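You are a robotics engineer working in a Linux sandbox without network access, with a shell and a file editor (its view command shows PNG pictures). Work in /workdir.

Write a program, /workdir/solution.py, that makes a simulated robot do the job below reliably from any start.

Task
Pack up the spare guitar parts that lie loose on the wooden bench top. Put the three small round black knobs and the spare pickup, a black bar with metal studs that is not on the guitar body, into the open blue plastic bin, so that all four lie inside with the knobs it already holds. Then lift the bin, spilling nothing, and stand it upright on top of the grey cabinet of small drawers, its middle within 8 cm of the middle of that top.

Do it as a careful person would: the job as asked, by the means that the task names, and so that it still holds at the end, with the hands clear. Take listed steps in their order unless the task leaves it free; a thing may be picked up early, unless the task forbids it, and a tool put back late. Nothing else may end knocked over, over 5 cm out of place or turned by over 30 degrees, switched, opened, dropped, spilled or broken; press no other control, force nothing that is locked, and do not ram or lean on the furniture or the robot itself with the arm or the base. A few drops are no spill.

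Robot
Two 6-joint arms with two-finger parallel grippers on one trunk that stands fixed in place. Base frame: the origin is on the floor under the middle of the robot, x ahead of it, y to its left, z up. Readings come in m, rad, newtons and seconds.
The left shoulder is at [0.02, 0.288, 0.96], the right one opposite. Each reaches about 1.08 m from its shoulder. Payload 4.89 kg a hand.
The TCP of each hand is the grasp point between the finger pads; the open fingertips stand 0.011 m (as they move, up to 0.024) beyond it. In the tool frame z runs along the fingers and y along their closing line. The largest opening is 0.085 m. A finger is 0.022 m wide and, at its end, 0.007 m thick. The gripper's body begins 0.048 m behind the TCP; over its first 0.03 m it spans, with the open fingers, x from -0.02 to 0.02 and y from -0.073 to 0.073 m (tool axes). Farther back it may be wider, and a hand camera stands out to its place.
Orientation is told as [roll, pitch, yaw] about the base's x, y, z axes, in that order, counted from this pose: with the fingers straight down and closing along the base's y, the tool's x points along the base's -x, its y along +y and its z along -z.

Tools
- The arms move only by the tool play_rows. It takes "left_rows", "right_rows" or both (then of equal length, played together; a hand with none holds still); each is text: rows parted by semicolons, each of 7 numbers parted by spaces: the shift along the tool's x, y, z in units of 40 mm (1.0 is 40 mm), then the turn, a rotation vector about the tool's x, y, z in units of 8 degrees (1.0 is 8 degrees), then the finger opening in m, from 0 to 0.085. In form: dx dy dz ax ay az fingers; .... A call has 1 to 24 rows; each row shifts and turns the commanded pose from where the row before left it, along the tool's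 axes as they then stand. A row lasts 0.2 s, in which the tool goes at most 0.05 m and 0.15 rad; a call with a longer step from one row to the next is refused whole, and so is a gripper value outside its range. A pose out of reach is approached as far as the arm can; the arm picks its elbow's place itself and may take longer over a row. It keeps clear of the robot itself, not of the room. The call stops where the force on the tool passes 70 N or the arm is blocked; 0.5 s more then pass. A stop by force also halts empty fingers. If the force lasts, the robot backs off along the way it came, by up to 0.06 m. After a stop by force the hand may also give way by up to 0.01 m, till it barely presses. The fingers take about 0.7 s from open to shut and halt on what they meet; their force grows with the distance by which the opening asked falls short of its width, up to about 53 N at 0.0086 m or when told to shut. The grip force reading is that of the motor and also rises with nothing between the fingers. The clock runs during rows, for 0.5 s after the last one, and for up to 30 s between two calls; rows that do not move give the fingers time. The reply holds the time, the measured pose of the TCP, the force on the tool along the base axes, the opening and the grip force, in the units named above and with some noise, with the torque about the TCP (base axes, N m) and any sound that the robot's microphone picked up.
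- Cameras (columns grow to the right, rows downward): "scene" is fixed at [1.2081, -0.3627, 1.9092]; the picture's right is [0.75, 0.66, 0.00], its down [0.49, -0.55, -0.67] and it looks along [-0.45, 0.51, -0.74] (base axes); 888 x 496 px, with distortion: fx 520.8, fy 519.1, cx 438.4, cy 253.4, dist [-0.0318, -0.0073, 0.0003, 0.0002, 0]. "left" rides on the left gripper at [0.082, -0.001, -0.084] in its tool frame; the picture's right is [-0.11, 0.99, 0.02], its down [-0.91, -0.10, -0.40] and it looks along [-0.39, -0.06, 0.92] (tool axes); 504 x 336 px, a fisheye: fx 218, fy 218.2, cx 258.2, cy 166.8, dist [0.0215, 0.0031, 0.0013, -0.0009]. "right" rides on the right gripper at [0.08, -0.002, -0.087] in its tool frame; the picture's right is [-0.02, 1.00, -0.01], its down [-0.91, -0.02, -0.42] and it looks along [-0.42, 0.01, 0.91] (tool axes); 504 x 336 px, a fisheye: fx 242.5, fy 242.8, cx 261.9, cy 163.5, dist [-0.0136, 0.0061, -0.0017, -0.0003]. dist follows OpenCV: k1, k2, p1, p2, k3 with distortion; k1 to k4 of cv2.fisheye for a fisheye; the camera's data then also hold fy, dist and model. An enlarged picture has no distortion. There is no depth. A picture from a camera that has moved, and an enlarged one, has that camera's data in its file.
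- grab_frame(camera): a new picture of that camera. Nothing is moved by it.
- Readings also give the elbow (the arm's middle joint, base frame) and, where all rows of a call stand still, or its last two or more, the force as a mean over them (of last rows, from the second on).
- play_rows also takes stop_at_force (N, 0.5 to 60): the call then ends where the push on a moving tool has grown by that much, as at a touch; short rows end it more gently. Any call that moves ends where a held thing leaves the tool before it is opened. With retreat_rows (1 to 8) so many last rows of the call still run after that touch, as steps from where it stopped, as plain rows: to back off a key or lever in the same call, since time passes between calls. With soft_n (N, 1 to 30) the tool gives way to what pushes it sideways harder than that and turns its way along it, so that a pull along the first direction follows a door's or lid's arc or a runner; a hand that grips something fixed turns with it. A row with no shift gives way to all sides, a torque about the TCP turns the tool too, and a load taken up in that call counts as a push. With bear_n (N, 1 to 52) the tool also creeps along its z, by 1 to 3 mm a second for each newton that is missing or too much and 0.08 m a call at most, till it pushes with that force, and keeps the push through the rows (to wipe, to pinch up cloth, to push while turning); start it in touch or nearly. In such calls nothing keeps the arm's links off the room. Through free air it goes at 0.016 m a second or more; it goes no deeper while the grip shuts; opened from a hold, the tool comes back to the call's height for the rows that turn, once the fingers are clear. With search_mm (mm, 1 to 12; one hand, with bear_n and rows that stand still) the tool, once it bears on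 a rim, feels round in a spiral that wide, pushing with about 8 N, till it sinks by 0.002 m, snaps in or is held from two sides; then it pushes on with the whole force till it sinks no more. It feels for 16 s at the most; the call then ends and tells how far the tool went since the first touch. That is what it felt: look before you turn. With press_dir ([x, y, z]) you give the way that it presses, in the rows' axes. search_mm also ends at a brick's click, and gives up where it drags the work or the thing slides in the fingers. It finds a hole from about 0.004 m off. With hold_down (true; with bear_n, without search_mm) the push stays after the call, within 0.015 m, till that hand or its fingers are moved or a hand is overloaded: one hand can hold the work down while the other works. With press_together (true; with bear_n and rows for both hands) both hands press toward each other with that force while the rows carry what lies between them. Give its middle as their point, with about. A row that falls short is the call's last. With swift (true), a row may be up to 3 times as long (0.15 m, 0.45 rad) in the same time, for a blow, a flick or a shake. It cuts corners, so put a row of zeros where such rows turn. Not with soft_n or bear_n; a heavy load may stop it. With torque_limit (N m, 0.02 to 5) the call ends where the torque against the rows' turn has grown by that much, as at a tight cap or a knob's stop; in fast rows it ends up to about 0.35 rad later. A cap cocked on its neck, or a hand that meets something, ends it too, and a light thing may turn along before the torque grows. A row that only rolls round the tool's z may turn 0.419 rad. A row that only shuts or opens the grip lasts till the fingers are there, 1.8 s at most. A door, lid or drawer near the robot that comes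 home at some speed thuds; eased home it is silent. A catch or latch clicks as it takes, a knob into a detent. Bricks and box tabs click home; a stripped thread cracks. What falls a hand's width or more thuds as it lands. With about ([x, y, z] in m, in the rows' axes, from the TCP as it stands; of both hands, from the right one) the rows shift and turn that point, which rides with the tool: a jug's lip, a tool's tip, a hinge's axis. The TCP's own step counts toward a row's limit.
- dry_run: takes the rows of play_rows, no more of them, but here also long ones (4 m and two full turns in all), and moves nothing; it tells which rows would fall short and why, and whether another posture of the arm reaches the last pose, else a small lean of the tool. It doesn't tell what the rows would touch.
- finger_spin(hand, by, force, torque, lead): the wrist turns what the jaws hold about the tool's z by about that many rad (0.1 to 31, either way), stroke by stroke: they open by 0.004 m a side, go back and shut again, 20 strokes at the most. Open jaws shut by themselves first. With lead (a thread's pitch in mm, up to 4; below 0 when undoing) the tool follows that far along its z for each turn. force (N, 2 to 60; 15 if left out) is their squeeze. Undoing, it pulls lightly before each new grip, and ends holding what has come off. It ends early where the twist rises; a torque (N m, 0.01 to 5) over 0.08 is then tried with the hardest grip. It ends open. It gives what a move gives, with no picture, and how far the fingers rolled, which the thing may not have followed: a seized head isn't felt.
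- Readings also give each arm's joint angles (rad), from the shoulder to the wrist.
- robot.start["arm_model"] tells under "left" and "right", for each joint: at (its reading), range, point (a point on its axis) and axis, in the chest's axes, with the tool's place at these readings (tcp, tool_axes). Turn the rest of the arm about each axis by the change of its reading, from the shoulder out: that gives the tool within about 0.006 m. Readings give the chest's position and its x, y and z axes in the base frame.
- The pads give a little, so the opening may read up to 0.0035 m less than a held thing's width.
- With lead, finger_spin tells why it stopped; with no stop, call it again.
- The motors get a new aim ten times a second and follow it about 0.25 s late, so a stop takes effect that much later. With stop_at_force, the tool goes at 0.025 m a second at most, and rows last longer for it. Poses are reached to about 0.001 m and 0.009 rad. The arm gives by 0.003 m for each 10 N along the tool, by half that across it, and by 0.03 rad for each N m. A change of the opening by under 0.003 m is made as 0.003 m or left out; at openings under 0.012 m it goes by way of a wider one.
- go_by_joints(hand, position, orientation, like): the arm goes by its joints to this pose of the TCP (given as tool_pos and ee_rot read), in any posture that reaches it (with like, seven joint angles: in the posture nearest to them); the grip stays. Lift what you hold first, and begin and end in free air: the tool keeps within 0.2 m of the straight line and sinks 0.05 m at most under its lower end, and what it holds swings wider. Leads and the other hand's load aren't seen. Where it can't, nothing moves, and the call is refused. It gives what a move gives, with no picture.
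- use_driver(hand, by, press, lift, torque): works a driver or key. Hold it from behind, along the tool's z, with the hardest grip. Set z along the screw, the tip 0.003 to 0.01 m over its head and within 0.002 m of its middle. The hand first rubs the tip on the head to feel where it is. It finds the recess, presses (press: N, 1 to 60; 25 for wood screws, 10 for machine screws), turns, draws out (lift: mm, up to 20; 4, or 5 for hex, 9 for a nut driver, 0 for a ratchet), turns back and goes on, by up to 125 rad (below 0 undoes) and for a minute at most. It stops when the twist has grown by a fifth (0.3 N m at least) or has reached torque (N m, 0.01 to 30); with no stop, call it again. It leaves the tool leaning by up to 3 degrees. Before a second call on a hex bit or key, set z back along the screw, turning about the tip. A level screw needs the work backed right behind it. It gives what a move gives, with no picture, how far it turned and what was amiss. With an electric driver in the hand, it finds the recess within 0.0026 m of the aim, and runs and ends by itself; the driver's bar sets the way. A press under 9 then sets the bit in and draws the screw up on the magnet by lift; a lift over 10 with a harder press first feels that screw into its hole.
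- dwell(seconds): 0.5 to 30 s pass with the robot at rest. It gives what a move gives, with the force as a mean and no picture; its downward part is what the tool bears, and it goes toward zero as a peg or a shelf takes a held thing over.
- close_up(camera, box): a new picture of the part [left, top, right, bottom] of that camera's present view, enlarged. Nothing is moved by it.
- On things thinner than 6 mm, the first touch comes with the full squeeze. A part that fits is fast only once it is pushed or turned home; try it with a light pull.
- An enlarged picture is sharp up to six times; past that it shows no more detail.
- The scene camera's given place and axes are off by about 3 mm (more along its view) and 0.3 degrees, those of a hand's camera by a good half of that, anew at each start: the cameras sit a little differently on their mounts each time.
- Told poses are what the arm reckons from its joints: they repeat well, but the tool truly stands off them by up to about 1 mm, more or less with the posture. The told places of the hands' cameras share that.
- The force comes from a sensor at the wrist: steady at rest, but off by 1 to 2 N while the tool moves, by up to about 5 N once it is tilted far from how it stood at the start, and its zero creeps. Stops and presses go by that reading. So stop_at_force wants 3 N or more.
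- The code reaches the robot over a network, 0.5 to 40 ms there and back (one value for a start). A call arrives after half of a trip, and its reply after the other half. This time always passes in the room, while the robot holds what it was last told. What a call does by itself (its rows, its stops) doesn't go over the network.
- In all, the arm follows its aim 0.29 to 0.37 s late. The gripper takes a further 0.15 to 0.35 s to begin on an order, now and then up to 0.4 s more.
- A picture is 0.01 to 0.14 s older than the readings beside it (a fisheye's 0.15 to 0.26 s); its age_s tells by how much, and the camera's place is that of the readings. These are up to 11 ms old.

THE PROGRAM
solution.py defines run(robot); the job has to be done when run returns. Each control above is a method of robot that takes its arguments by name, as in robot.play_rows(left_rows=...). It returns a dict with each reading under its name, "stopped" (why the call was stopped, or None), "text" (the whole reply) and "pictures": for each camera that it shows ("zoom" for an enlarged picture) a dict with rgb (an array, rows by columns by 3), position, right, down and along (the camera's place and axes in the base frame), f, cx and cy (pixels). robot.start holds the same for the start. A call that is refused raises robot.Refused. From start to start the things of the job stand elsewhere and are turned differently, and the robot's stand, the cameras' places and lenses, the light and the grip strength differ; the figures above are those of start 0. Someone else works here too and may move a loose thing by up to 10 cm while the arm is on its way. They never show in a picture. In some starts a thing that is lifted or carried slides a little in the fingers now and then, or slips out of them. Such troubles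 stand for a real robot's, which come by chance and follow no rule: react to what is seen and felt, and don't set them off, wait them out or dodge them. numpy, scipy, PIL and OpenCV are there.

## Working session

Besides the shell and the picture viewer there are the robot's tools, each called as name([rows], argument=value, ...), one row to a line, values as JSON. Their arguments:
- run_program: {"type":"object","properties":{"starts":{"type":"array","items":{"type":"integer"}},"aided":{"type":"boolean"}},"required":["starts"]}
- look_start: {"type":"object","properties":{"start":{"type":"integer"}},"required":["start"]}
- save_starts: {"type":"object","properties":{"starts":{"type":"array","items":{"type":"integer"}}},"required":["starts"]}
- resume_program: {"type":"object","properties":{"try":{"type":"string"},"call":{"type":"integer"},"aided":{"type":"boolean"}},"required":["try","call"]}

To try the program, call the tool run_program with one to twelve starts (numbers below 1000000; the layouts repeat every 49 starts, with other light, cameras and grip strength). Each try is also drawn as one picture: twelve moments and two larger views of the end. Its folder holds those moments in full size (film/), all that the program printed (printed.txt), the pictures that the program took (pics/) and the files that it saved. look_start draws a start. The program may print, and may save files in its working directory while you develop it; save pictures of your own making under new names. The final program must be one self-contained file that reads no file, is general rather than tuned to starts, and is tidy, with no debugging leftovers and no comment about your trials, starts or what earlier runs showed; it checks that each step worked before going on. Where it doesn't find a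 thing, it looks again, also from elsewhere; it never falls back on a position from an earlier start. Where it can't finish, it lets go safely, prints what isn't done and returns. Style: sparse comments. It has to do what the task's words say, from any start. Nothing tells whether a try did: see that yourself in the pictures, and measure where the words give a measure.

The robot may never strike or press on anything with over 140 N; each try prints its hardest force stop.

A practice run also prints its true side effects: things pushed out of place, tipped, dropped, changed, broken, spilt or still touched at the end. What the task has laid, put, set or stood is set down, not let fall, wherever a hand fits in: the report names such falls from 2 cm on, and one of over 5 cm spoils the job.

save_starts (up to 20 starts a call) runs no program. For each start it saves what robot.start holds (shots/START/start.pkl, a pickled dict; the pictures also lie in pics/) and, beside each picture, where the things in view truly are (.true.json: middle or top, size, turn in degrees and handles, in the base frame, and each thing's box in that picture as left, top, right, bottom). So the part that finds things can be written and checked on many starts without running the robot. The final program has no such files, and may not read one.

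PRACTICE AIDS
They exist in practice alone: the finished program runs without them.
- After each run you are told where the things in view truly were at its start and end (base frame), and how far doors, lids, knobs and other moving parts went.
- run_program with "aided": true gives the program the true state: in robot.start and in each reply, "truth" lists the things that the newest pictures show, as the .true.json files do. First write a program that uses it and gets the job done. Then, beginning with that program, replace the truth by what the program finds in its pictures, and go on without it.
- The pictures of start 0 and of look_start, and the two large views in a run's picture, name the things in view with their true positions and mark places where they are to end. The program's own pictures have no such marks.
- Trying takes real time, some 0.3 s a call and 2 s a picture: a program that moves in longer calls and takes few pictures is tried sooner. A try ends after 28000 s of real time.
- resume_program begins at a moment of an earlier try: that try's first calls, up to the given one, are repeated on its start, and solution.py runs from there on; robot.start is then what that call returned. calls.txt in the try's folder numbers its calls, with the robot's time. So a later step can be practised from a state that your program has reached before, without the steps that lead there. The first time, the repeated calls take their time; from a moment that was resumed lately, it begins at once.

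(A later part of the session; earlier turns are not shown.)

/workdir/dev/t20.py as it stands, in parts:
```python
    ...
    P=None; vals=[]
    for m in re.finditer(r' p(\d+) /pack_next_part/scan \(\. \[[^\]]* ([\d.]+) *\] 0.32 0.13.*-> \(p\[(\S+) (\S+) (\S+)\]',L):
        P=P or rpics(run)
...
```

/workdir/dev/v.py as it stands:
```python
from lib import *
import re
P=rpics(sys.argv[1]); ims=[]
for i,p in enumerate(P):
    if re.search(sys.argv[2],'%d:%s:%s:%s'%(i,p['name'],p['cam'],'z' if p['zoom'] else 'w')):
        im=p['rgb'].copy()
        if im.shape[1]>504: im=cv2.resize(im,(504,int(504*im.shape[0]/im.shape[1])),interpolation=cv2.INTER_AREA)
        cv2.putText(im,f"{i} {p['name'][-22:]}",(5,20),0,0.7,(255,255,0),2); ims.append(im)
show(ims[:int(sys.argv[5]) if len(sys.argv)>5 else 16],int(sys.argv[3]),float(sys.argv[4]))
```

View /workdir/view/t.png

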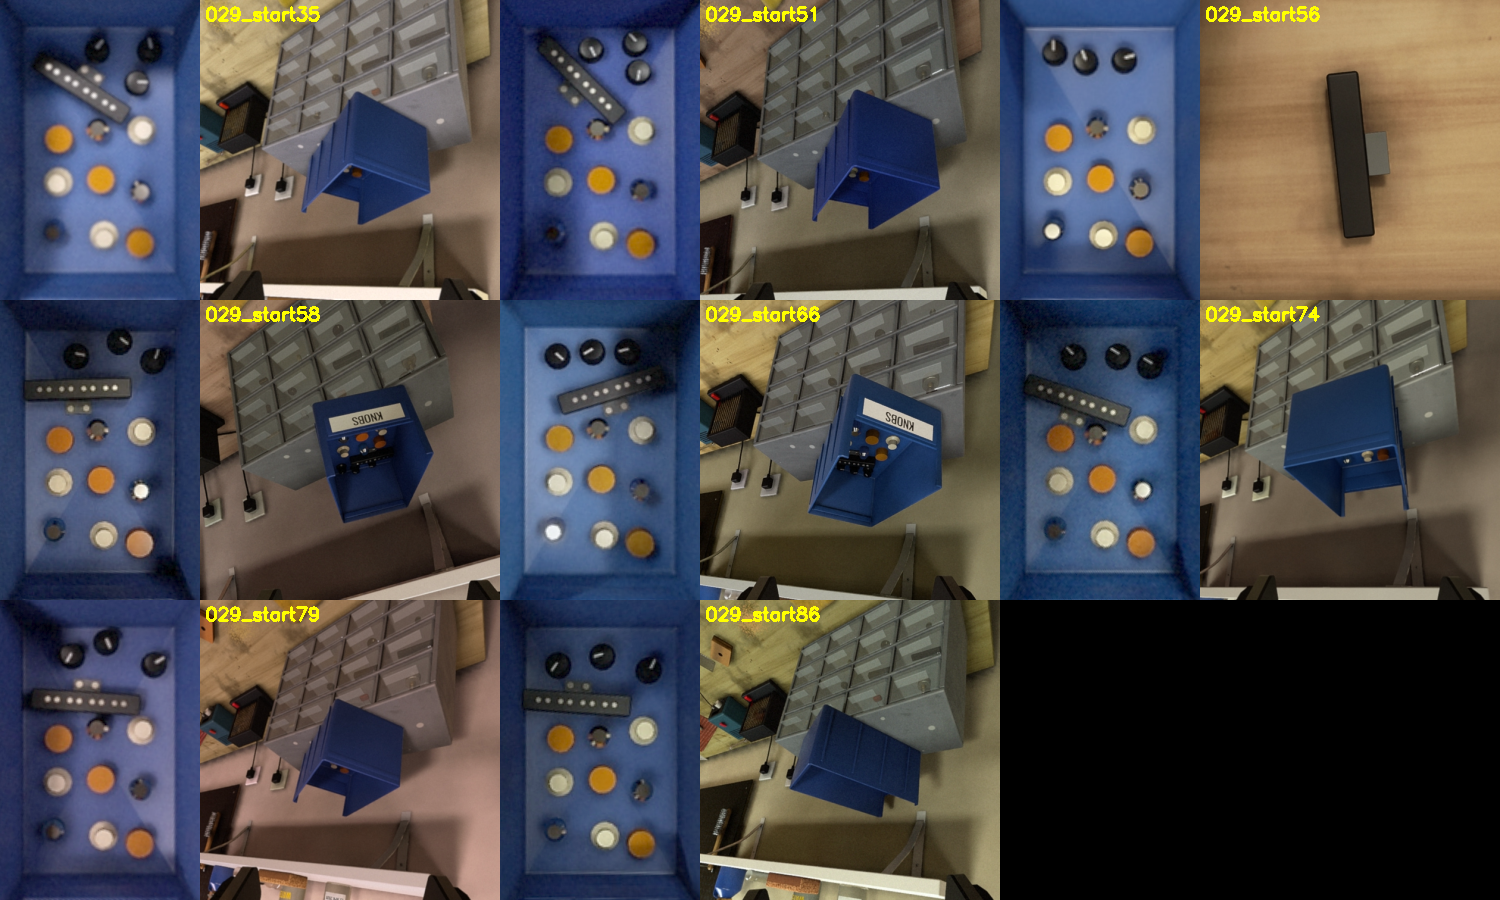

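run_program(starts=[50,52,53,54,57,59,60,61,62,63,64,65])

```text
start 50: the program ran to its end; ended at 381 s after 186 calls; force stops 0; side effects: none; picture: runs/031_start50/film.png
truly, at the start (base frame, m): control knob middle [0.442, 0.132, 0.82], turned 99.0 degrees; knob bin middle [0.626, -0.129, 0.872], turned -107.0 degrees; control knob middle [0.33, 0.159, 0.82], turned -138.0 degrees; control knob middle [0.567, 0.114, 0.82], turned -21.0 degrees; spare pickup middle [0.398, 0.078, 0.821], turned 94.0 degrees; parts cabinet top top [0.97, 0.633, 1.098], turned -44.0 degrees
truly, at the end (base frame, m): knob bin middle [0.97, 0.635, 1.158], turned -94.0 degrees; control knob middle [1.048, 0.673, 1.11], turned 158.0 degrees; control knob middle [1.05, 0.642, 1.11], turned -140.0 degrees; spare pickup middle [1.033, 0.617, 1.111], turned 89.0 degrees; parts cabinet top top [0.97, 0.633, 1.098], turned -44.0 degrees; sanding block middle [1.069, 0.557, 1.398], turned -45.0 degrees; dome knob middle [0.936, 0.604, 1.111], turned 141.0 degrees; barrel knob middle [0.946, 0.636, 1.108], turned 95.0 degrees; skirted knob middle [0.946, 0.672, 1.109], turned 47.0 degrees; potentiometer middle [0.837, 0.704, 1.046], turned -44.0 degrees
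truly, parts that move: E tuning key turns from 0 (shut) to 360 (open) degrees: -0 at the start, -0 to -0 on the way, -0 at the end; A tuning key turns from 0 (shut) to 360 (open) degrees: -0 at the start, -0 to -0 on the way, -0 at the end; D tuning key turns from 0 (shut) to 360 (open) degrees: -0 at the start, -0 to -0 on the way, -0 at the end; G tuning key turns from 0 (shut) to 360 (open) degrees: -0 at the start, -0 to -0 on the way, -0 at the end; winder bobbin turns from 0 (shut) to 360 (open) degrees: 0 at the start, 0 to 0 on the way, 0 at the end; winder crank turns from 0 (shut) to 360 (open) degrees: 0 at the start, 0 to 0 on the way, 0 at the end; top left parts cabinet drawer slides from 0 (shut) to 119 (open) mm: 0 at the start, 0 to 0 on the way, 0 at the end; top second parts cabinet drawer slides from 0 (shut) to 119 (open) mm: 0 at the start, 0 to 0 on the way, 0 at the end
The bin is packed and stands on the cabinet.

start 52: the program ran to its end; ended at 505 s after 266 calls; force stops 0; side effects: none; picture: runs/031_start52/film.png
truly, at the start (base frame, m): control knob middle [0.497, 0.426, 0.89], turned 94.0 degrees; knob bin middle [0.676, -0.186, 0.947], turned -122.0 degrees; control knob middle [0.496, 0.036, 0.89], turned 127.0 degrees; control knob middle [0.409, -0.057, 0.89], turned 90.0 degrees; spare pickup middle [0.48, 0.13, 0.891], turned -121.0 degrees; parts cabinet top top [1.043, 0.611, 1.196], turned -47.0 degrees
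truly, at the end (base frame, m): control knob middle [1.103, 0.631, 1.209], turned 3.0 degrees; knob bin middle [1.019, 0.617, 1.262], turned -97.0 degrees; control knob middle [1.112, 0.603, 1.209], turned -124.0 degrees; control knob middle [1.102, 0.566, 1.209], turned 175.0 degrees; spare pickup middle [1.061, 0.593, 1.21], turned -96.0 degrees; parts cabinet top top [1.043, 0.611, 1.196], turned -47.0 degrees; dome knob middle [0.979, 0.584, 1.21], turned 138.0 degrees; barrel knob middle [0.993, 0.619, 1.207], turned 91.0 degrees; skirted knob middle [0.995, 0.659, 1.208], turned 44.0 degrees; sanding block middle [1.147, 0.521, 1.526], turned -48.0 degrees; dome knob middle [1.04, 0.617, 1.21], turned -128.0 degrees; potentiometer middle [0.901, 0.697, 1.14], turned -47.0 degrees; barrel knob middle [1.035, 0.653, 1.207], turned -175.0 degrees
truly, parts that move: E tuning key turns from 0 (shut) to 360 (open) degrees: -0 at the start, -0 to -0 on the way, -0 at the end; A tuning key turns from 0 (shut) to 360 (open) degrees: -0 at the start, -0 to -0 on the way, -0 at the end; D tuning key turns from 0 (shut) to 360 (open) degrees: -0 at the start, -0 to -0 on the way, -0 at the end; G tuning key turns from 0 (shut) to 360 (open) degrees: -0 at the start, -0 to -0 on the way, -0 at the end; winder crank turns from 0 (shut) to 360 (open) degrees: 0 at the start, 0 to 0 on the way, 0 at the end; winder bobbin turns from 0 (shut) to 360 (open) degrees: 0 at the start, 0 to 0 on the way, 0 at the end; top left parts cabinet drawer slides from 0 (shut) to 131 (open) mm: 0 at the start, 0 to 0 on the way, 0 at the end; top second parts cabinet drawer slides from 0 (shut) to 131 (open) mm: 0 at the start, 0 to 0 on the way, 0 at the end
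Setback: what the right hand held has slipped out.
Setback: the pickup has not arrived in the bin.
The bin is packed and stands on the cabinet.

start 53: the program ran to its end; ended at 884 s after 437 calls; force stops 0; side effects: none; picture: runs/031_start53/film.png
truly, at the start (base frame, m): control knob middle [0.393, 0.201, 0.912], turned -117.0 degrees; knob bin middle [0.825, -0.171, 0.97], turned -157.0 degrees; control knob middle [0.395, 0.356, 0.912], turned -92.0 degrees; control knob middle [0.493, 0.257, 0.912], turned -64.0 degrees; spare pickup middle [0.512, 0.101, 0.913], turned -106.0 degrees; parts cabinet top top [0.981, 0.756, 1.22], turned -40.0 degrees
truly, at the end (base frame, m): control knob middle [1.041, 0.825, 1.233], turned 32.0 degrees; knob bin middle [0.945, 0.781, 1.286], turned -89.0 degrees; control knob middle [1.034, 0.742, 1.233], turned 103.0 degrees; control knob middle [1.036, 0.782, 1.233], turned -113.0 degrees; spare pickup middle [0.989, 0.803, 1.234], turned 88.0 degrees; parts cabinet top top [0.981, 0.756, 1.22], turned -40.0 degrees; barrel knob middle [0.861, 0.742, 1.231], turned 6.0 degrees; skirted knob middle [0.865, 0.775, 1.232], turned -41.0 degrees; dome knob middle [0.911, 0.744, 1.234], turned 147.0 degrees; dome knob middle [0.871, 0.822, 1.234], turned -88.0 degrees; barrel knob middle [0.919, 0.779, 1.231], turned 99.0 degrees; skirted knob middle [0.915, 0.82, 1.232], turned 52.0 degrees; sanding block middle [1.096, 0.68, 1.552], turned -41.0 degrees; skirted knob middle [0.965, 0.742, 1.232], turned -72.0 degrees; dome knob middle [0.966, 0.784, 1.234], turned -120.0 degrees; potentiometer middle [0.828, 0.824, 1.163], turned -40.0 degrees
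truly, parts that move: E tuning key turns from 0 (shut) to 360 (open) degrees: -0 at the start, -0 to -0 on the way, -0 at the end; A tuning key turns from 0 (shut) to 360 (open) degrees: -0 at the start, -0 to -0 on the way, -0 at the end; D tuning key turns from 0 (shut) to 360 (open) degrees: -0 at the start, -0 to -0 on the way, -0 at the end; G tuning key turns from 0 (shut) to 360 (open) degrees: -0 at the start, -0 to -0 on the way, -0 at the end; winder crank turns from 0 (shut) to 360 (open) degrees: 0 at the start, 0 to 0 on the way, 0 at the end; winder bobbin turns from 0 (shut) to 360 (open) degrees: 0 at the start, 0 to 0 on the way, 0 at the end; top left parts cabinet drawer slides from 0 (shut) to 132 (open) mm: 0 at the start, 0 to 0 on the way, 0 at the end; top second parts cabinet drawer slides from 0 (shut) to 132 (open) mm: 0 at the start, 0 to 0 on the way, 0 at the end
Setback: what the right hand held has slipped out.
Setback: the pickup has not arrived in the bin.
Setback: the pickup is not where it was seen.
Setback: the pickup was not gripped.
Setback: the pickup is not where it was seen.
Setback: the pickup was not gripped.
Setback: the right arm did not reach its aim.
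Setback: the pickup has not arrived in the bin.
Setback: the pickup was not gripped.
The bin is packed and stands on the cabinet.

start 54: the program ran to its end; ended at 423 s after 192 calls; force stops 0; side effects: dome knob tipped; picture: runs/031_start54/film.png
truly, at the start (base frame, m): control knob middle [0.274, 0.177, 0.805], turned 142.0 degrees; knob bin middle [0.797, -0.169, 0.856], turned -34.0 degrees; control knob middle [0.399, 0.297, 0.805], turned -123.0 degrees; control knob middle [0.476, 0.17, 0.805], turned 22.0 degrees; spare pickup middle [0.543, 0.143, 0.806], turned 65.0 degrees; parts cabinet top top [0.962, 0.645, 1.076], turned -42.0 degrees
truly, at the end (base frame, m): control knob middle [0.892, 0.704, 1.087], turned 50.0 degrees; knob bin middle [0.943, 0.626, 1.134], turned 68.0 degrees; control knob middle [0.871, 0.694, 1.087], turned 5.0 degrees; control knob middle [0.888, 0.68, 1.087], turned 96.0 degrees; spare pickup middle [0.908, 0.662, 1.088], turned 70.0 degrees; sanding block middle [1.06, 0.574, 1.369], turned -43.0 degrees; dome knob middle [0.929, 0.658, 1.091], turned 64.0 degrees; skirted knob middle [0.933, 0.687, 1.086], turned 77.0 degrees; potentiometer middle [0.829, 0.709, 1.026], turned -42.0 degrees; cap middle [0.436, 0.688, 1.018], turned 16.0 degrees; barrel knob middle [0.954, 0.677, 1.086], turned -117.0 degrees; skirted knob middle [0.966, 0.651, 1.086], turned -152.0 degrees; top left parts cabinet drawer middle [0.858, 0.731, 1.028], slid to 0.0 (shut 0.0, open 0.116)
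truly, parts that move: E tuning key turns from 0 (shut) to 360 (open) degrees: -0 at the start, -0 to -0 on the way, -0 at the end; A tuning key turns from 0 (shut) to 360 (open) degrees: -0 at the start, -0 to -0 on the way, -0 at the end; D tuning key turns from 0 (shut) to 360 (open) degrees: -0 at the start, -0 to -0 on the way, -0 at the end; G tuning key turns from 0 (shut) to 360 (open) degrees: -0 at the start, -0 to -0 on the way, -0 at the end; winder crank turns from 0 (shut) to 360 (open) degrees: 0 at the start, 0 to 0 on the way, 0 at the end; winder bobbin turns from 0 (shut) to 360 (open) degrees: 0 at the start, 0 to 0 on the way, 0 at the end; top left parts cabinet drawer slides from 0 (shut) to 116 (open) mm: 0 at the start, 0 to 0 on the way, 0 at the end; top second parts cabinet drawer slides from 0 (shut) to 116 (open) mm: 0 at the start, 0 to 0 on the way, 0 at the end
The bin is packed and stands on the cabinet.

start 57: the program ran to its end; ended at 423 s after 216 calls; force stops 0; side effects: none; picture: runs/031_start57/film.png
truly, at the start (base frame, m): control knob middle [0.395, 0.13, 0.915], turned 168.0 degrees; knob bin middle [0.627, -0.236, 0.973], turned 32.0 degrees; control knob middle [0.377, 0.269, 0.915], turned 179.0 degrees; control knob middle [0.471, -0.002, 0.915], turned -89.0 degrees; spare pickup middle [0.364, 0.004, 0.916], turned 94.0 degrees; parts cabinet top top [0.98, 0.661, 1.224], turned -45.0 degrees
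truly, at the end (base frame, m): knob bin middle [0.977, 0.662, 1.29], turned 75.0 degrees; sanding block middle [1.087, 0.573, 1.556], turned -46.0 degrees; potentiometer middle [0.834, 0.743, 1.166], turned -45.0 degrees
truly, parts that move: E tuning key turns from 0 (shut) to 360 (open) degrees: -0 at the start, -0 to -0 on the way, -0 at the end; A tuning key turns from 0 (shut) to 360 (open) degrees: -0 at the start, -0 to -0 on the way, -0 at the end; D tuning key turns from 0 (shut) to 360 (open) degrees: -0 at the start, -0 to -0 on the way, -0 at the end; G tuning key turns from 0 (shut) to 360 (open) degrees: -0 at the start, -0 to -0 on the way, -0 at the end; winder crank turns from 0 (shut) to 360 (open) degrees: 0 at the start, 0 to 0 on the way, 0 at the end; winder bobbin turns from 0 (shut) to 360 (open) degrees: 0 at the start, 0 to 0 on the way, 0 at the end; top left parts cabinet drawer slides from 0 (shut) to 132 (open) mm: 0 at the start, 0 to 0 on the way, 0 at the end; top second parts cabinet drawer slides from 0 (shut) to 132 (open) mm: 0 at the start, 0 to 0 on the way, 0 at the end
Setback: the knob was not gripped.
The bin is packed and stands on the cabinet.

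start 59: the program ran to its end; ended at 414 s after 191 calls; force stops 0; side effects: none; picture: runs/031_start59/film.png
truly, at the start (base frame, m): control knob middle [0.415, 0.225, 0.897], turned 34.0 degrees; knob bin middle [0.766, -0.112, 0.954], turned -147.0 degrees; control knob middle [0.486, 0.172, 0.897], turned 43.0 degrees; control knob middle [0.404, 0.127, 0.897], turned -16.0 degrees; spare pickup middle [0.482, -0.026, 0.898], turned -53.0 degrees; parts cabinet top top [0.997, 0.696, 1.203], turned -42.0 degrees
truly, at the end (base frame, m): knob bin middle [0.981, 0.71, 1.269], turned -102.0 degrees; control knob middle [1.082, 0.727, 1.216], turned -166.0 degrees; spare pickup middle [1.035, 0.712, 1.217], turned -90.0 degrees; barrel knob middle [0.955, 0.715, 1.214], turned 86.0 degrees; sanding block middle [1.108, 0.615, 1.534], turned -43.0 degrees; skirted knob middle [0.959, 0.755, 1.215], turned 40.0 degrees; potentiometer middle [0.848, 0.769, 1.146], turned -42.0 degrees
truly, parts that move: E tuning key turns from 0 (shut) to 360 (open) degrees: -0 at the start, -0 to -0 on the way, -0 at the end; A tuning key turns from 0 (shut) to 360 (open) degrees: -0 at the start, -0 to -0 on the way, -0 at the end; D tuning key turns from 0 (shut) to 360 (open) degrees: -0 at the start, -0 to -0 on the way, -0 at the end; G tuning key turns from 0 (shut) to 360 (open) degrees: -0 at the start, -0 to -0 on the way, -0 at the end; winder crank turns from 0 (shut) to 360 (open) degrees: 0 at the start, 0 to 0 on the way, 0 at the end; winder bobbin turns from 0 (shut) to 360 (open) degrees: 0 at the start, 0 to 0 on the way, 0 at the end; top left parts cabinet drawer slides from 0 (shut) to 131 (open) mm: 0 at the start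, 0 to 0 on the way, 0 at the end; top second parts cabinet drawer slides from 0 (shut) to 131 (open) mm: 0 at the start, 0 to 0 on the way, 0 at the end
The bin is packed and stands on the cabinet.

start 60: the program ran to its end; ended at 542 s after 314 calls; force stops 0; side effects: none; picture: runs/031_start60/film.png
truly, at the start (base frame, m): control knob middle [0.522, 0.087, 0.83], turned -106.0 degrees; knob bin middle [0.645, -0.087, 0.883], turned -2.0 degrees; control knob middle [0.534, 0.183, 0.83], turned -114.0 degrees; control knob middle [0.366, 0.03, 0.83], turned -5.0 degrees; spare pickup middle [0.458, 0.055, 0.831], turned -77.0 degrees; parts cabinet top top [0.933, 0.643, 1.112], turned -42.0 degrees
truly, at the end (base frame, m): knob bin middle [0.931, 0.643, 1.172], turned 83.0 degrees; spare pickup middle [0.872, 0.661, 1.124], turned -97.0 degrees; sanding block middle [1.035, 0.568, 1.429], turned -43.0 degrees; potentiometer middle [0.795, 0.71, 1.059], turned -42.0 degrees
truly, parts that move: E tuning key turns from 0 (shut) to 360 (open) degrees: -0 at the start, -0 to -0 on the way, -0 at the end; A tuning key turns from 0 (shut) to 360 (open) degrees: -0 at the start, -0 to -0 on the way, -0 at the end; D tuning key turns from 0 (shut) to 360 (open) degrees: -0 at the start, -0 to -0 on the way, -0 at the end; G tuning key turns from 0 (shut) to 360 (open) degrees: -0 at the start, -0 to -0 on the way, -0 at the end; winder bobbin turns from 0 (shut) to 360 (open) degrees: 0 at the start, 0 to 0 on the way, 0 at the end; winder crank turns from 0 (shut) to 360 (open) degrees: 0 at the start, 0 to 0 on the way, 0 at the end; top left parts cabinet drawer slides from 0 (shut) to 121 (open) mm: 0 at the start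, 0 to 0 on the way, 0 at the end; top second parts cabinet drawer slides from 0 (shut) to 121 (open) mm: 0 at the start, 0 to 0 on the way, 0 at the end
Setback: what the left hand held has slipped out.
Setback: the knob has not arrived in the bin.
Setback: what the left hand held has slipped out.
Setback: the pickup has not arrived in the bin.
The bin is packed and stands on the cabinet.

start 61: the program ran to its end; ended at 328 s after 172 calls; force stops 0; side effects: none; picture: runs/031_start61/film.png
truly, at the start (base frame, m): control knob middle [0.386, 0.313, 0.914], turned 120.0 degrees; knob bin middle [0.673, -0.002, 0.972], turned -35.0 degrees; control knob middle [0.358, 0.115, 0.914], turned -124.0 degrees; control knob middle [0.464, 0.101, 0.914], turned -54.0 degrees; spare pickup middle [0.508, 0.064, 0.915], turned 56.0 degrees; parts cabinet top top [1.0, 0.776, 1.222], turned -39.0 degrees
truly, at the end (base frame, m): knob bin middle [0.947, 0.777, 1.288], turned 91.0 degrees; spare pickup middle [0.898, 0.761, 1.236], turned 89.0 degrees; parts cabinet top top [1.0, 0.776, 1.222], turned -39.0 degrees; dome knob middle [0.927, 0.774, 1.237], turned 60.0 degrees; barrel knob middle [0.937, 0.739, 1.233], turned 14.0 degrees; skirted knob middle [0.928, 0.816, 1.234], turned 107.0 degrees; skirted knob middle [0.978, 0.739, 1.234], turned -127.0 degrees; barrel knob middle [0.974, 0.779, 1.233], turned -81.0 degrees; sanding block middle [1.116, 0.699, 1.554], turned -40.0 degrees; potentiometer middle [0.847, 0.842, 1.165], turned -39.0 degrees; dome knob middle [0.986, 0.817, 1.237], turned -34.0 degrees
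truly, parts that move: E tuning key turns from 0 (shut) to 360 (open) degrees: -0 at the start, -0 to -0 on the way, -0 at the end; A tuning key turns from 0 (shut) to 360 (open) degrees: -0 at the start, -0 to -0 on the way, -0 at the end; D tuning key turns from 0 (shut) to 360 (open) degrees: -0 at the start, -0 to -0 on the way, -0 at the end; G tuning key turns from 0 (shut) to 360 (open) degrees: -0 at the start, -0 to -0 on the way, -0 at the end; winder crank turns from 0 (shut) to 360 (open) degrees: 0 at the start, 0 to 0 on the way, 0 at the end; winder bobbin turns from 0 (shut) to 360 (open) degrees: 0 at the start, 0 to 0 on the way, 0 at the end; top left parts cabinet drawer slides from 0 (shut) to 132 (open) mm: 0 at the start, 0 to 0 on the way, 0 at the end; top second parts cabinet drawer slides from 0 (shut) to 132 (open) mm: 0 at the start, 0 to 0 on the way, 0 at the end
The bin is packed and stands on the cabinet.

start 62: the program ran to its end; ended at 548 s after 300 calls; force stops 0; side effects: none; picture: runs/031_start62/film.png
truly, at the start (base frame, m): control knob middle [0.346, 0.197, 0.796], turned -176.0 degrees; knob bin middle [0.804, -0.069, 0.846], turned 10.0 degrees; control knob middle [0.495, 0.241, 0.796], turned -148.0 degrees; control knob middle [0.462, 0.191, 0.796], turned -34.0 degrees; spare pickup middle [0.519, 0.161, 0.797], turned 68.0 degrees; parts cabinet top top [0.934, 0.728, 1.067], turned -38.0 degrees
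truly, at the end (base frame, m): knob bin middle [0.93, 0.726, 1.125], turned 97.0 degrees; sanding block middle [1.036, 0.663, 1.36], turned -39.0 degrees; cap middle [0.414, 0.744, 1.018], turned -2.0 degrees; potentiometer middle [0.797, 0.784, 1.016], turned -38.0 degrees; top left parts cabinet drawer middle [0.825, 0.808, 1.018], slid to 0.0 (shut 0.0, open 0.116)
truly, parts that move: E tuning key turns from 0 (shut) to 360 (open) degrees: -0 at the start, -0 to -0 on the way, -0 at the end; A tuning key turns from 0 (shut) to 360 (open) degrees: -0 at the start, -0 to -0 on the way, -0 at the end; D tuning key turns from 0 (shut) to 360 (open) degrees: -0 at the start, -0 to -0 on the way, -0 at the end; G tuning key turns from 0 (shut) to 360 (open) degrees: -0 at the start, -0 to -0 on the way, -0 at the end; winder crank turns from 0 (shut) to 360 (open) degrees: 0 at the start, 0 to 0 on the way, 0 at the end; winder bobbin turns from 0 (shut) to 360 (open) degrees: 0 at the start, 0 to 0 on the way, 0 at the end; top left parts cabinet drawer slides from 0 (shut) to 116 (open) mm: 0 at the start, 0 to 0 on the way, 0 at the end; top second parts cabinet drawer slides from 0 (shut) to 116 (open) mm: 0 at the start, 0 to 0 on the way, 0 at the end
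Setback: what the right hand held has slipped out.
Setback: the knob has not arrived in the bin.
Setback: what the right hand held has slipped out.
Setback: the pickup has not arrived in the bin.
The bin is packed and stands on the cabinet.

start 63: the program ran to its end; ended at 724 s after 395 calls; force stops 0; side effects: none; picture: runs/031_start63/film.png
truly, at the start (base frame, m): control knob middle [0.21, 0.191, 0.903], turned 60.0 degrees; knob bin middle [0.696, -0.185, 0.96], turned -144.0 degrees; control knob middle [0.461, 0.15, 0.903], turned 147.0 degrees; control knob middle [0.47, -0.008, 0.903], turned 123.0 degrees; spare pickup middle [0.395, 0.13, 0.904], turned -84.0 degrees; parts cabinet top top [0.997, 0.666, 1.209], turned -43.0 degrees
truly, at the end (base frame, m): control knob middle [0.777, -0.235, 0.907], turned -80.0 degrees; knob bin middle [0.696, -0.185, 0.96], turned -144.0 degrees; control knob middle [0.726, -0.279, 0.907], turned 177.0 degrees; control knob middle [0.748, -0.253, 0.907], turned 76.0 degrees; spare pickup middle [0.494, 0.054, 0.904], turned -28.0 degrees; parts cabinet top top [0.997, 0.666, 1.209], turned -43.0 degrees; dome knob middle [0.688, -0.102, 0.909], turned -144.0 degrees; dome knob middle [0.645, -0.179, 0.909], turned 91.0 degrees; E tuning key middle [0.608, 0.311, 0.907], turned to -0.0 degrees (shut 0.0, open 360.0); barrel knob middle [0.68, -0.165, 0.906], turned 44.0 degrees; skirted knob middle [0.711, -0.139, 0.906], turned -3.0 degrees; cap middle [0.371, 0.688, 1.138], turned -78.0 degrees; A tuning key middle [0.574, 0.343, 0.907], turned to -0.0 degrees (shut 0.0, open 360.0); bass neck middle [0.767, 0.072, 0.916], turned -43.0 degrees; D tuning key middle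 [0.54, 0.375, 0.907], turned to -0.0 degrees (shut 0.0, open 360.0); barrel knob middle [0.733, -0.172, 0.906], turned 138.0 degrees
truly, parts that move: E tuning key turns from 0 (shut) to 360 (open) degrees: -0 at the start, -0 to -0 on the way, -0 at the end; A tuning key turns from 0 (shut) to 360 (open) degrees: -0 at the start, -0 to -0 on the way, -0 at the end; D tuning key turns from 0 (shut) to 360 (open) degrees: -0 at the start, -0 to -0 on the way, -0 at the end; G tuning key turns from 0 (shut) to 360 (open) degrees: -0 at the start, -0 to -0 on the way, -0 at the end; winder crank turns from 0 (shut) to 360 (open) degrees: 0 at the start, 0 to 0 on the way, 0 at the end; winder bobbin turns from 0 (shut) to 360 (open) degrees: 0 at the start, 0 to 0 on the way, 0 at the end; top left parts cabinet drawer slides from 0 (shut) to 131 (open) mm: 0 at the start, 0 to 0 on the way, 0 at the end; top second parts cabinet drawer slides from 0 (shut) to 131 (open) mm: 0 at the start, 0 to 0 on the way, 0 at the end
Setback: what the right hand held has slipped out.
Setback: the pickup has not arrived in the bin.
Setback: the pickup was not gripped.
Setback: the pickup was not gripped.
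Setback: the pickup was not gripped.
Setback: the pickup was not gripped.
Setback: the pickup was not gripped.
Setback: the pickup is not where it was seen.
Setback: the pickup was not gripped.
Setback: the pickup was not gripped.
Not done: 1 pickup(s) not in the bin; the bin does not stand in the middle of the cabinet's top.

start 64: the program ran to its end; ended at 474 s after 254 calls; force stops 0; side effects: none; picture: runs/031_start64/film.png
truly, at the start (base frame, m): control knob middle [0.428, 0.36, 0.837], turned 24.0 degrees; knob bin middle [0.722, -0.076, 0.89], turned -62.0 degrees; control knob middle [0.571, 0.163, 0.837], turned 69.0 degrees; control knob middle [0.449, 0.111, 0.837], turned -148.0 degrees; spare pickup middle [0.508, 0.194, 0.838], turned -128.0 degrees; parts cabinet top top [0.976, 0.685, 1.121], turned -42.0 degrees
truly, at the end (base frame, m): control knob middle [1.048, 0.727, 1.133], turned 28.0 degrees; knob bin middle [0.972, 0.688, 1.182], turned -87.0 degrees; control knob middle [1.05, 0.656, 1.133], turned -175.0 degrees; control knob middle [1.052, 0.701, 1.133], turned 68.0 degrees; spare pickup middle [1.014, 0.673, 1.134], turned -88.0 degrees; parts cabinet top top [0.976, 0.685, 1.121], turned -42.0 degrees; dome knob middle [0.902, 0.723, 1.135], turned -86.0 degrees; dome knob middle [0.941, 0.652, 1.135], turned 148.0 degrees; sanding block middle [1.078, 0.61, 1.428], turned -44.0 degrees; barrel knob middle [0.947, 0.685, 1.132], turned 101.0 degrees; skirted knob middle [0.943, 0.722, 1.132], turned 54.0 degrees; potentiometer middle [0.837, 0.754, 1.068], turned -42.0 degrees; skirted knob middle [0.991, 0.652, 1.132], turned -71.0 degrees; top left parts cabinet drawer middle [0.868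, 0.777, 1.071], slid to 0.0 (shut 0.0, open 0.122); dome knob middle [0.991, 0.691, 1.135], turned -118.0 degrees; barrel knob middle [0.98, 0.723, 1.132], turned -165.0 degrees
truly, parts that move: E tuning key turns from 0 (shut) to 360 (open) degrees: -0 at the start, -0 to -0 on the way, -0 at the end; A tuning key turns from 0 (shut) to 360 (open) degrees: -0 at the start, -0 to -0 on the way, -0 at the end; D tuning key turns from 0 (shut) to 360 (open) degrees: -0 at the start, -0 to -0 on the way, -0 at the end; G tuning key turns from 0 (shut) to 360 (open) degrees: -0 at the start, -0 to -0 on the way, -0 at the end; winder crank turns from 0 (shut) to 360 (open) degrees: 0 at the start, 0 to 0 on the way, 0 at the end; winder bobbin turns from 0 (shut) to 360 (open) degrees: 0 at the start, 0 to 0 on the way, 0 at the end; top left parts cabinet drawer slides from 0 (shut) to 122 (open) mm: 0 at the start, 0 to 0 on the way, 0 at the end; top second parts cabinet drawer slides from 0 (shut) to 122 (open) mm: 0 at the start, 0 to 0 on the way, 0 at the end
Setback: what the left hand held has slipped out.
Setback: the pickup has not arrived in the bin.
The bin is packed and stands on the cabinet.

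start 65: the program ran to its end; ended at 368 s after 190 calls; force stops 0; side effects: none; picture: runs/031_start65/film.png
truly, at the start (base frame, m): control knob middle [0.33, 0.166, 0.821], turned -77.0 degrees; knob bin middle [0.774, -0.31, 0.874], turned -69.0 degrees; control knob middle [0.503, 0.065, 0.821], turned 176.0 degrees; control knob middle [0.43, -0.067, 0.821], turned -136.0 degrees; spare pickup middle [0.493, -0.036, 0.822], turned 126.0 degrees; parts cabinet top top [1.065, 0.501, 1.104], turned -51.0 degrees
truly, at the end (base frame, m): control knob middle [1.152, 0.527, 1.115], turned -156.0 degrees; knob bin middle [1.063, 0.501, 1.164], turned -50.0 degrees; spare pickup middle [1.12, 0.521, 1.116], turned -54.0 degrees; parts cabinet top top [1.065, 0.501, 1.104], turned -51.0 degrees; dome knob middle [0.987, 0.488, 1.117], turned -50.0 degrees; skirted knob middle [1.009, 0.451, 1.114], turned -4.0 degrees; skirted knob middle [1.02, 0.511, 1.114], turned 91.0 degrees; barrel knob middle [1.025, 0.424, 1.114], turned 43.0 degrees; sanding block middle [1.155, 0.412, 1.409], turned -52.0 degrees; barrel knob middle [1.045, 0.484, 1.114], turned 137.0 degrees; potentiometer middle [0.939, 0.589, 1.051], turned -51.0 degrees; barrel knob middle [1.05, 0.533, 1.114], turned -128.0 degrees; dome knob middle [1.06, 0.453, 1.117], turned -175.0 degrees; top left parts cabinet drawer middle [0.972, 0.607, 1.053], slid to 0.0 (shut 0.0, open 0.121)
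truly, parts that move: E tuning key turns from 0 (shut) to 360 (open) degrees: -0 at the start, -0 to -0 on the way, -0 at the end; A tuning key turns from 0 (shut) to 360 (open) degrees: -0 at the start, -0 to -0 on the way, -0 at the end; D tuning key turns from 0 (shut) to 360 (open) degrees: -0 at the start, -0 to -0 on the way, -0 at the end; winder crank turns from 0 (shut) to 360 (open) degrees: 0 at the start, 0 to 0 on the way, 0 at the end; G tuning key turns from 0 (shut) to 360 (open) degrees: -0 at the start, -0 to -0 on the way, -0 at the end; winder bobbin turns from 0 (shut) to 360 (open) degrees: 0 at the start, 0 to 0 on the way, 0 at the end; top second parts cabinet drawer slides from 0 (shut) to 121 (open) mm: 0 at the start, 0 to 0 on the way, 0 at the end; top left parts cabinet drawer slides from 0 (shut) to 121 (open) mm: 0 at the start, 0 to 0 on the way, 0 at the end
The bin is packed and stands on the cabinet.
```

```bash
cd /workdir && for r in 63 53; do echo == $r; grep -v "bin B\|measure_bin\|let_go\|survey\|shift_bin/transfer\|next_part !!" runs/031_start$r/log.txt | awk '/slipped out/{f=1} f' | sed 's#/pack_next_part##' | cut -c1-140 | head -44; done; cd dev; python v.py 031_start63 'pick:(left|right):z' 4 0.7
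```

```text
== 63
  314 p52 /put_in_bin !! what the right hand held has slipped out
  320 p54 /count_part !! the pickup has not arrived in the bin
  407 p80 /scan (. [0.506 0.106 0.895] 0.32 0.13 [-0. -0. -1.]) -> (p[0.508 0.102 152]1.44 k[0.475 0.122 0]0.94) 
  407 p80 /transfer_for  -> (2.3686 right p[0.508 0.102 152]1.44 [0.5375 0.0864 0.9259][-28. -12.   0.]) cpu 2.5
  434 p82 /pick/feel_down (right [0.5389 0.0856 0.9259][-28. -12.   0.]) -> -1.753e-05 
  435 p82 /pick/grip (right 0) -> 0.0264 
  435 p82 /pick !! the pickup was not gripped
  447 p86 /scan (. [ 0.558 -0.127  0.895] 0.32 0.13 [-0. -0. -1.]) -> () 
  450 p88 /scan (. [ 0.558 -0.127  0.895] 0.32 0.13 [ 0.23  -0.098 -1.   ]) -> () 
  454 p90 /scan (. [0.508 0.102 0.895] 0.32 0.13 [-0. -0. -1.]) -> (p[0.509 0.099 152]1.99) 
  454 p90 /transfer_for  -> (2.1522 right p[0.509 0.099 152]1.99 [0.4834 0.1131 0.9247][-28.   0.   0.]) cpu 2.2
  468 p92 /pick/feel_down (right [0.4877 0.1114 0.9247][-28.   0.   0.]) -> 0.00016858 
  470 p92 /pick/grip (right 0) -> 0.0261 
  470 p92 /pick !! the pickup was not gripped
  484 p96 /scan (. [0.509 0.099 0.895] 0.32 0.13 [-0. -0. -1.]) -> (p[0.508 0.099 152]1.84) 
  484 p96 /transfer_for  -> (3.6343 right p[0.508 0.099 152]1.84 [0.5301 0.0869 0.9259][152. -12.   0.]) cpu 2.2
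  504 p98 /pick/feel_down (right [0.5248 0.09   0.9259][152. -12.   0.]) -> 3.247e-05 
  505 p98 /pick/grip (right 0) -> 0.0264 
  505 p98 /pick !! the pickup was not gripped
  528 p102 /scan (. [0.508 0.099 0.895] 0.32 0.13 [-0. -0. -1.]) -> (p[0.506 0.098 153]1.46) 
  528 p102 /transfer_for  -> (4.2524 right p[0.506 0.098 153]1.46 [0.4766 0.1127 0.9259][153. -12.   0.]) cpu 2.6
   [543] play_rows stopped in row 6 (left hand): the force on the tool changed by as much as was asked; the commanded p {}
  543 p102 /drag_clear/feel_down (left [0.5024 0.0942 0.9291][-135.    0.    0.]) -> 0.015823 
  548 p102 /drag_clear (. p[0.506 0.098 153]1.46) -> True 
  548 p102  (.) -> None cpu 4.0
  550 p104 /scan (. [0.506 0.098 0.895] 0.32 0.13 [-0. -0. -1.]) -> (p[0.498 0.090 152]2.20) 
  550 p104 /transfer_for  -> (3.3625 right p[0.498 0.090 152]2.20 [0.4656 0.1072 0.9259][152. -24.   0.]) cpu 2.3
   [569] play_rows stopped in row 7 (left hand): the force on the tool changed by as much as was asked; the commanded p {}
  569 p104 /drag_clear/feel_down (left [0.4981 0.0853 0.9291][90.  0.  0.]) -> 0.007923 
  574 p104 /drag_clear (. p[0.498 0.090 152]2.20) -> True 
  574 p104  (.) -> None cpu 3.5
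  576 p106 /scan (. [0.498 0.09  0.895] 0.32 0.13 [-0. -0. -1.]) -> (p[0.497 0.063 153]2.12) 
  576 p106 /transfer_for  -> (1.9656 right p[0.497 0.063 153]2.12 [0.4709 0.0766 0.9247][-27.   0.   0.]) cpu 2.2
  601 p108 /pick/feel_down (right [0.4763 0.074  0.9247][-27.   0.   0.]) -> -6.4233e-06 
  603 p108 /pick/grip (right 0) -> 0.0264 
  603 p108 /pick !! the pickup was not gripped
  616 p112 /scan (. [0.497 0.063 0.895] 0.32 0.13 [-0. -0. -1.]) -> (p[0.501 0.059 151]1.60 k[0.468 0.079 0]1.03) 
  616 p112 /transfer_for  -> (2.3379 right p[0.501 0.059 151]1.60 [0.5301 0.0435 0.9259][-29. -12.   0.]) cpu 2.5
  630 p114 /pick/feel_down (right [0.5297 0.0432 0.9259][-29. -12.   0.]) -> 0.00025747 
  632 p114 /pick/grip (right 0) -> 0.0264 
  632 p114 /pick !! the pickup was not gripped
  646 p118 /scan (. [0.501 0.059 0.895] 0.32 0.13 [-0. -0. -1.]) -> (p[0.500 0.058 150]1.83) 
  646 p118 /transfer_for  -> (3.8929 right p[0.500 0.058 150]1.83 [0.5248 0.0438 0.9247][150.   0.   0.]) cpu 2.5
  656 p120 /pick !! the pickup is not where it was seen
== 53
  305 p50 /pick !! what the right hand held has slipped out
  312 p52 /count_part !! the pickup has not arrived in the bin
  391 p76 /scan (. [0.611 0.049 0.904] 0.32 0.13 [-0. -0. -1.]) -> (p[0.612 0.047 49]2.23) 
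  391 p76 /transfer_for  -> (1.8609 right p[0.612 0.047 49]2.23 [0.5932 0.0248 0.9341][49.  0.  0.]) cpu 3.3
  402 p78 /pick !! the pickup is not where it was seen
  413 p82 /scan (. [0.612 0.047 0.904] 0.32 0.13 [-0. -0. -1.]) -> (p[0.609 0.048 49]2.23) 
  413 p82 /transfer_for  -> (3.2248 right p[0.609 0.048 49]2.23 [0.6278 0.0702 0.9341][49.  0.  0.]) cpu 3.6
  432 p84 /pick/feel_down (right [0.6301 0.074  0.9341][49.  0.  0.]) -> -0.00033288 
  434 p84 /pick/grip (right 0) -> 0.027 
  434 p84 /pick !! the pickup was not gripped
  448 p88 /scan (. [0.609 0.048 0.904] 0.32 0.13 [-0. -0. -1.]) -> (p[0.606 0.049 51]2.14) 
  448 p88 /transfer_for  -> (4.0391 right p[0.606 0.049 51]2.14 [0.5881 0.0268 0.9341][51.  0.  0.]) cpu 3.5
  458 p90 /pick !! the pickup is not where it was seen
  469 p94 /scan (. [0.606 0.049 0.904] 0.32 0.13 [-0. -0. -1.]) -> (p[0.606 0.049 52]2.19) 
  469 p94 /transfer_for  -> (5.2973 right p[0.606 0.049 52]2.19 [0.6112 0.0556 0.9353][ 52. -12.   0.]) cpu 3.9
  489 p94 /shift_bin/carry_bin/grip_bin/feel_down (right [ 0.7524 -0.2021  1.0145][-67.   0.   0.]) -> 4.9991e-05 
  490 p94 /shift_bin/carry_bin/grip_bin/upward_force (right) -> 1 
  492 p94 /shift_bin/carry_bin/grip_bin/grip (right 0) -> 0.003 
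  493 p96 /shift_bin/carry_bin/grip_bin (. right [ 0.7524 -0.2021  1.0145][-67.   0.   0.]) -> 1 
  496 p96 /shift_bin/carry_bin/upward_force (right) -> -4.2 
   [506] play_rows stopped in row 6 (right hand): the force on the tool changed by as much as was asked; the commanded  {}
  506 p96 /shift_bin/carry_bin/feel_down (right [ 0.6812 -0.0067  0.9895][-127.    0.    0.]) -> 0.0369 
  512 p96 /shift_bin/carry_bin/settle (right) -> None 
  514 p96 /shift_bin/carry_bin/grip (right 0.045) -> 0.0448 
  516 p96 /shift_bin/carry_bin  -> None 
  519 p98 /shift_bin (. [0.606 0.049 0.904] .) -> True cpu 4.6
  519 p98  (.) -> None cpu 9.1
  522 p100 /scan (. [0.606 0.049 0.904] 0.32 0.13 [-0. -0. -1.]) -> (p[0.609 0.048 52]2.19) 
  522 p100 /transfer_for  -> (4.0092 left p[0.609 0.048 52]2.19 [0.6245 0.0678 0.9353][-128.  -12.    0.]) cpu 2.3
  551 p102 /pick/feel_down (left [0.6223 0.0673 0.9353][-128.  -12.    0.]) -> -0.00019404 
  552 p102 /pick/grip (left 0) -> 0.027 
  552 p102 /pick !! the pickup was not gripped
  570 p106 /scan (. [0.609 0.048 0.904] 0.32 0.13 [-0. -0. -1.]) -> (p[0.609 0.053 52]1.82) 
  570 p106 /transfer_for  -> (4.0876 right p[0.609 0.053 52]1.82 [0.6065 0.0494 0.9341][52.  0.  0.]) cpu 2.4
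  597 p108 /pick/feel_down (right [0.6048 0.0514 0.9341][52.  0.  0.]) -> -0.00040788 
  599 p108 /pick/grip (right 0) -> 0.0232 
  601 p108 /pick !! the right arm did not reach its aim
   [610] play_rows stopped in row 7 (right hand): the force on the tool changed by as much as was asked; the commanded  {}
  620 p110 /count_part !! the pickup has not arrived in the bin
  691 p130 /scan (. [0.599 0.061 0.904] 0.32 0.13 [-0. -0. -1.]) -> (p[0.597 0.057 53]2.49) 
  691 p130 /transfer_for  -> (4.6291 left p[0.597 0.057 53]2.49 [0.6016 0.0637 0.9353][ 53. -12.   0.]) cpu 2.6
  691 p130 /shift_bin (. [0.597 0.057 0.904] .) -> False cpu 76.3
  744 p132 /pick/feel_down (left [0.6029 0.0663 0.9353][ 53. -12.   0.]) -> -0.00019404 
  746 p132 /pick/grip (left 0) -> 0.0315 
```

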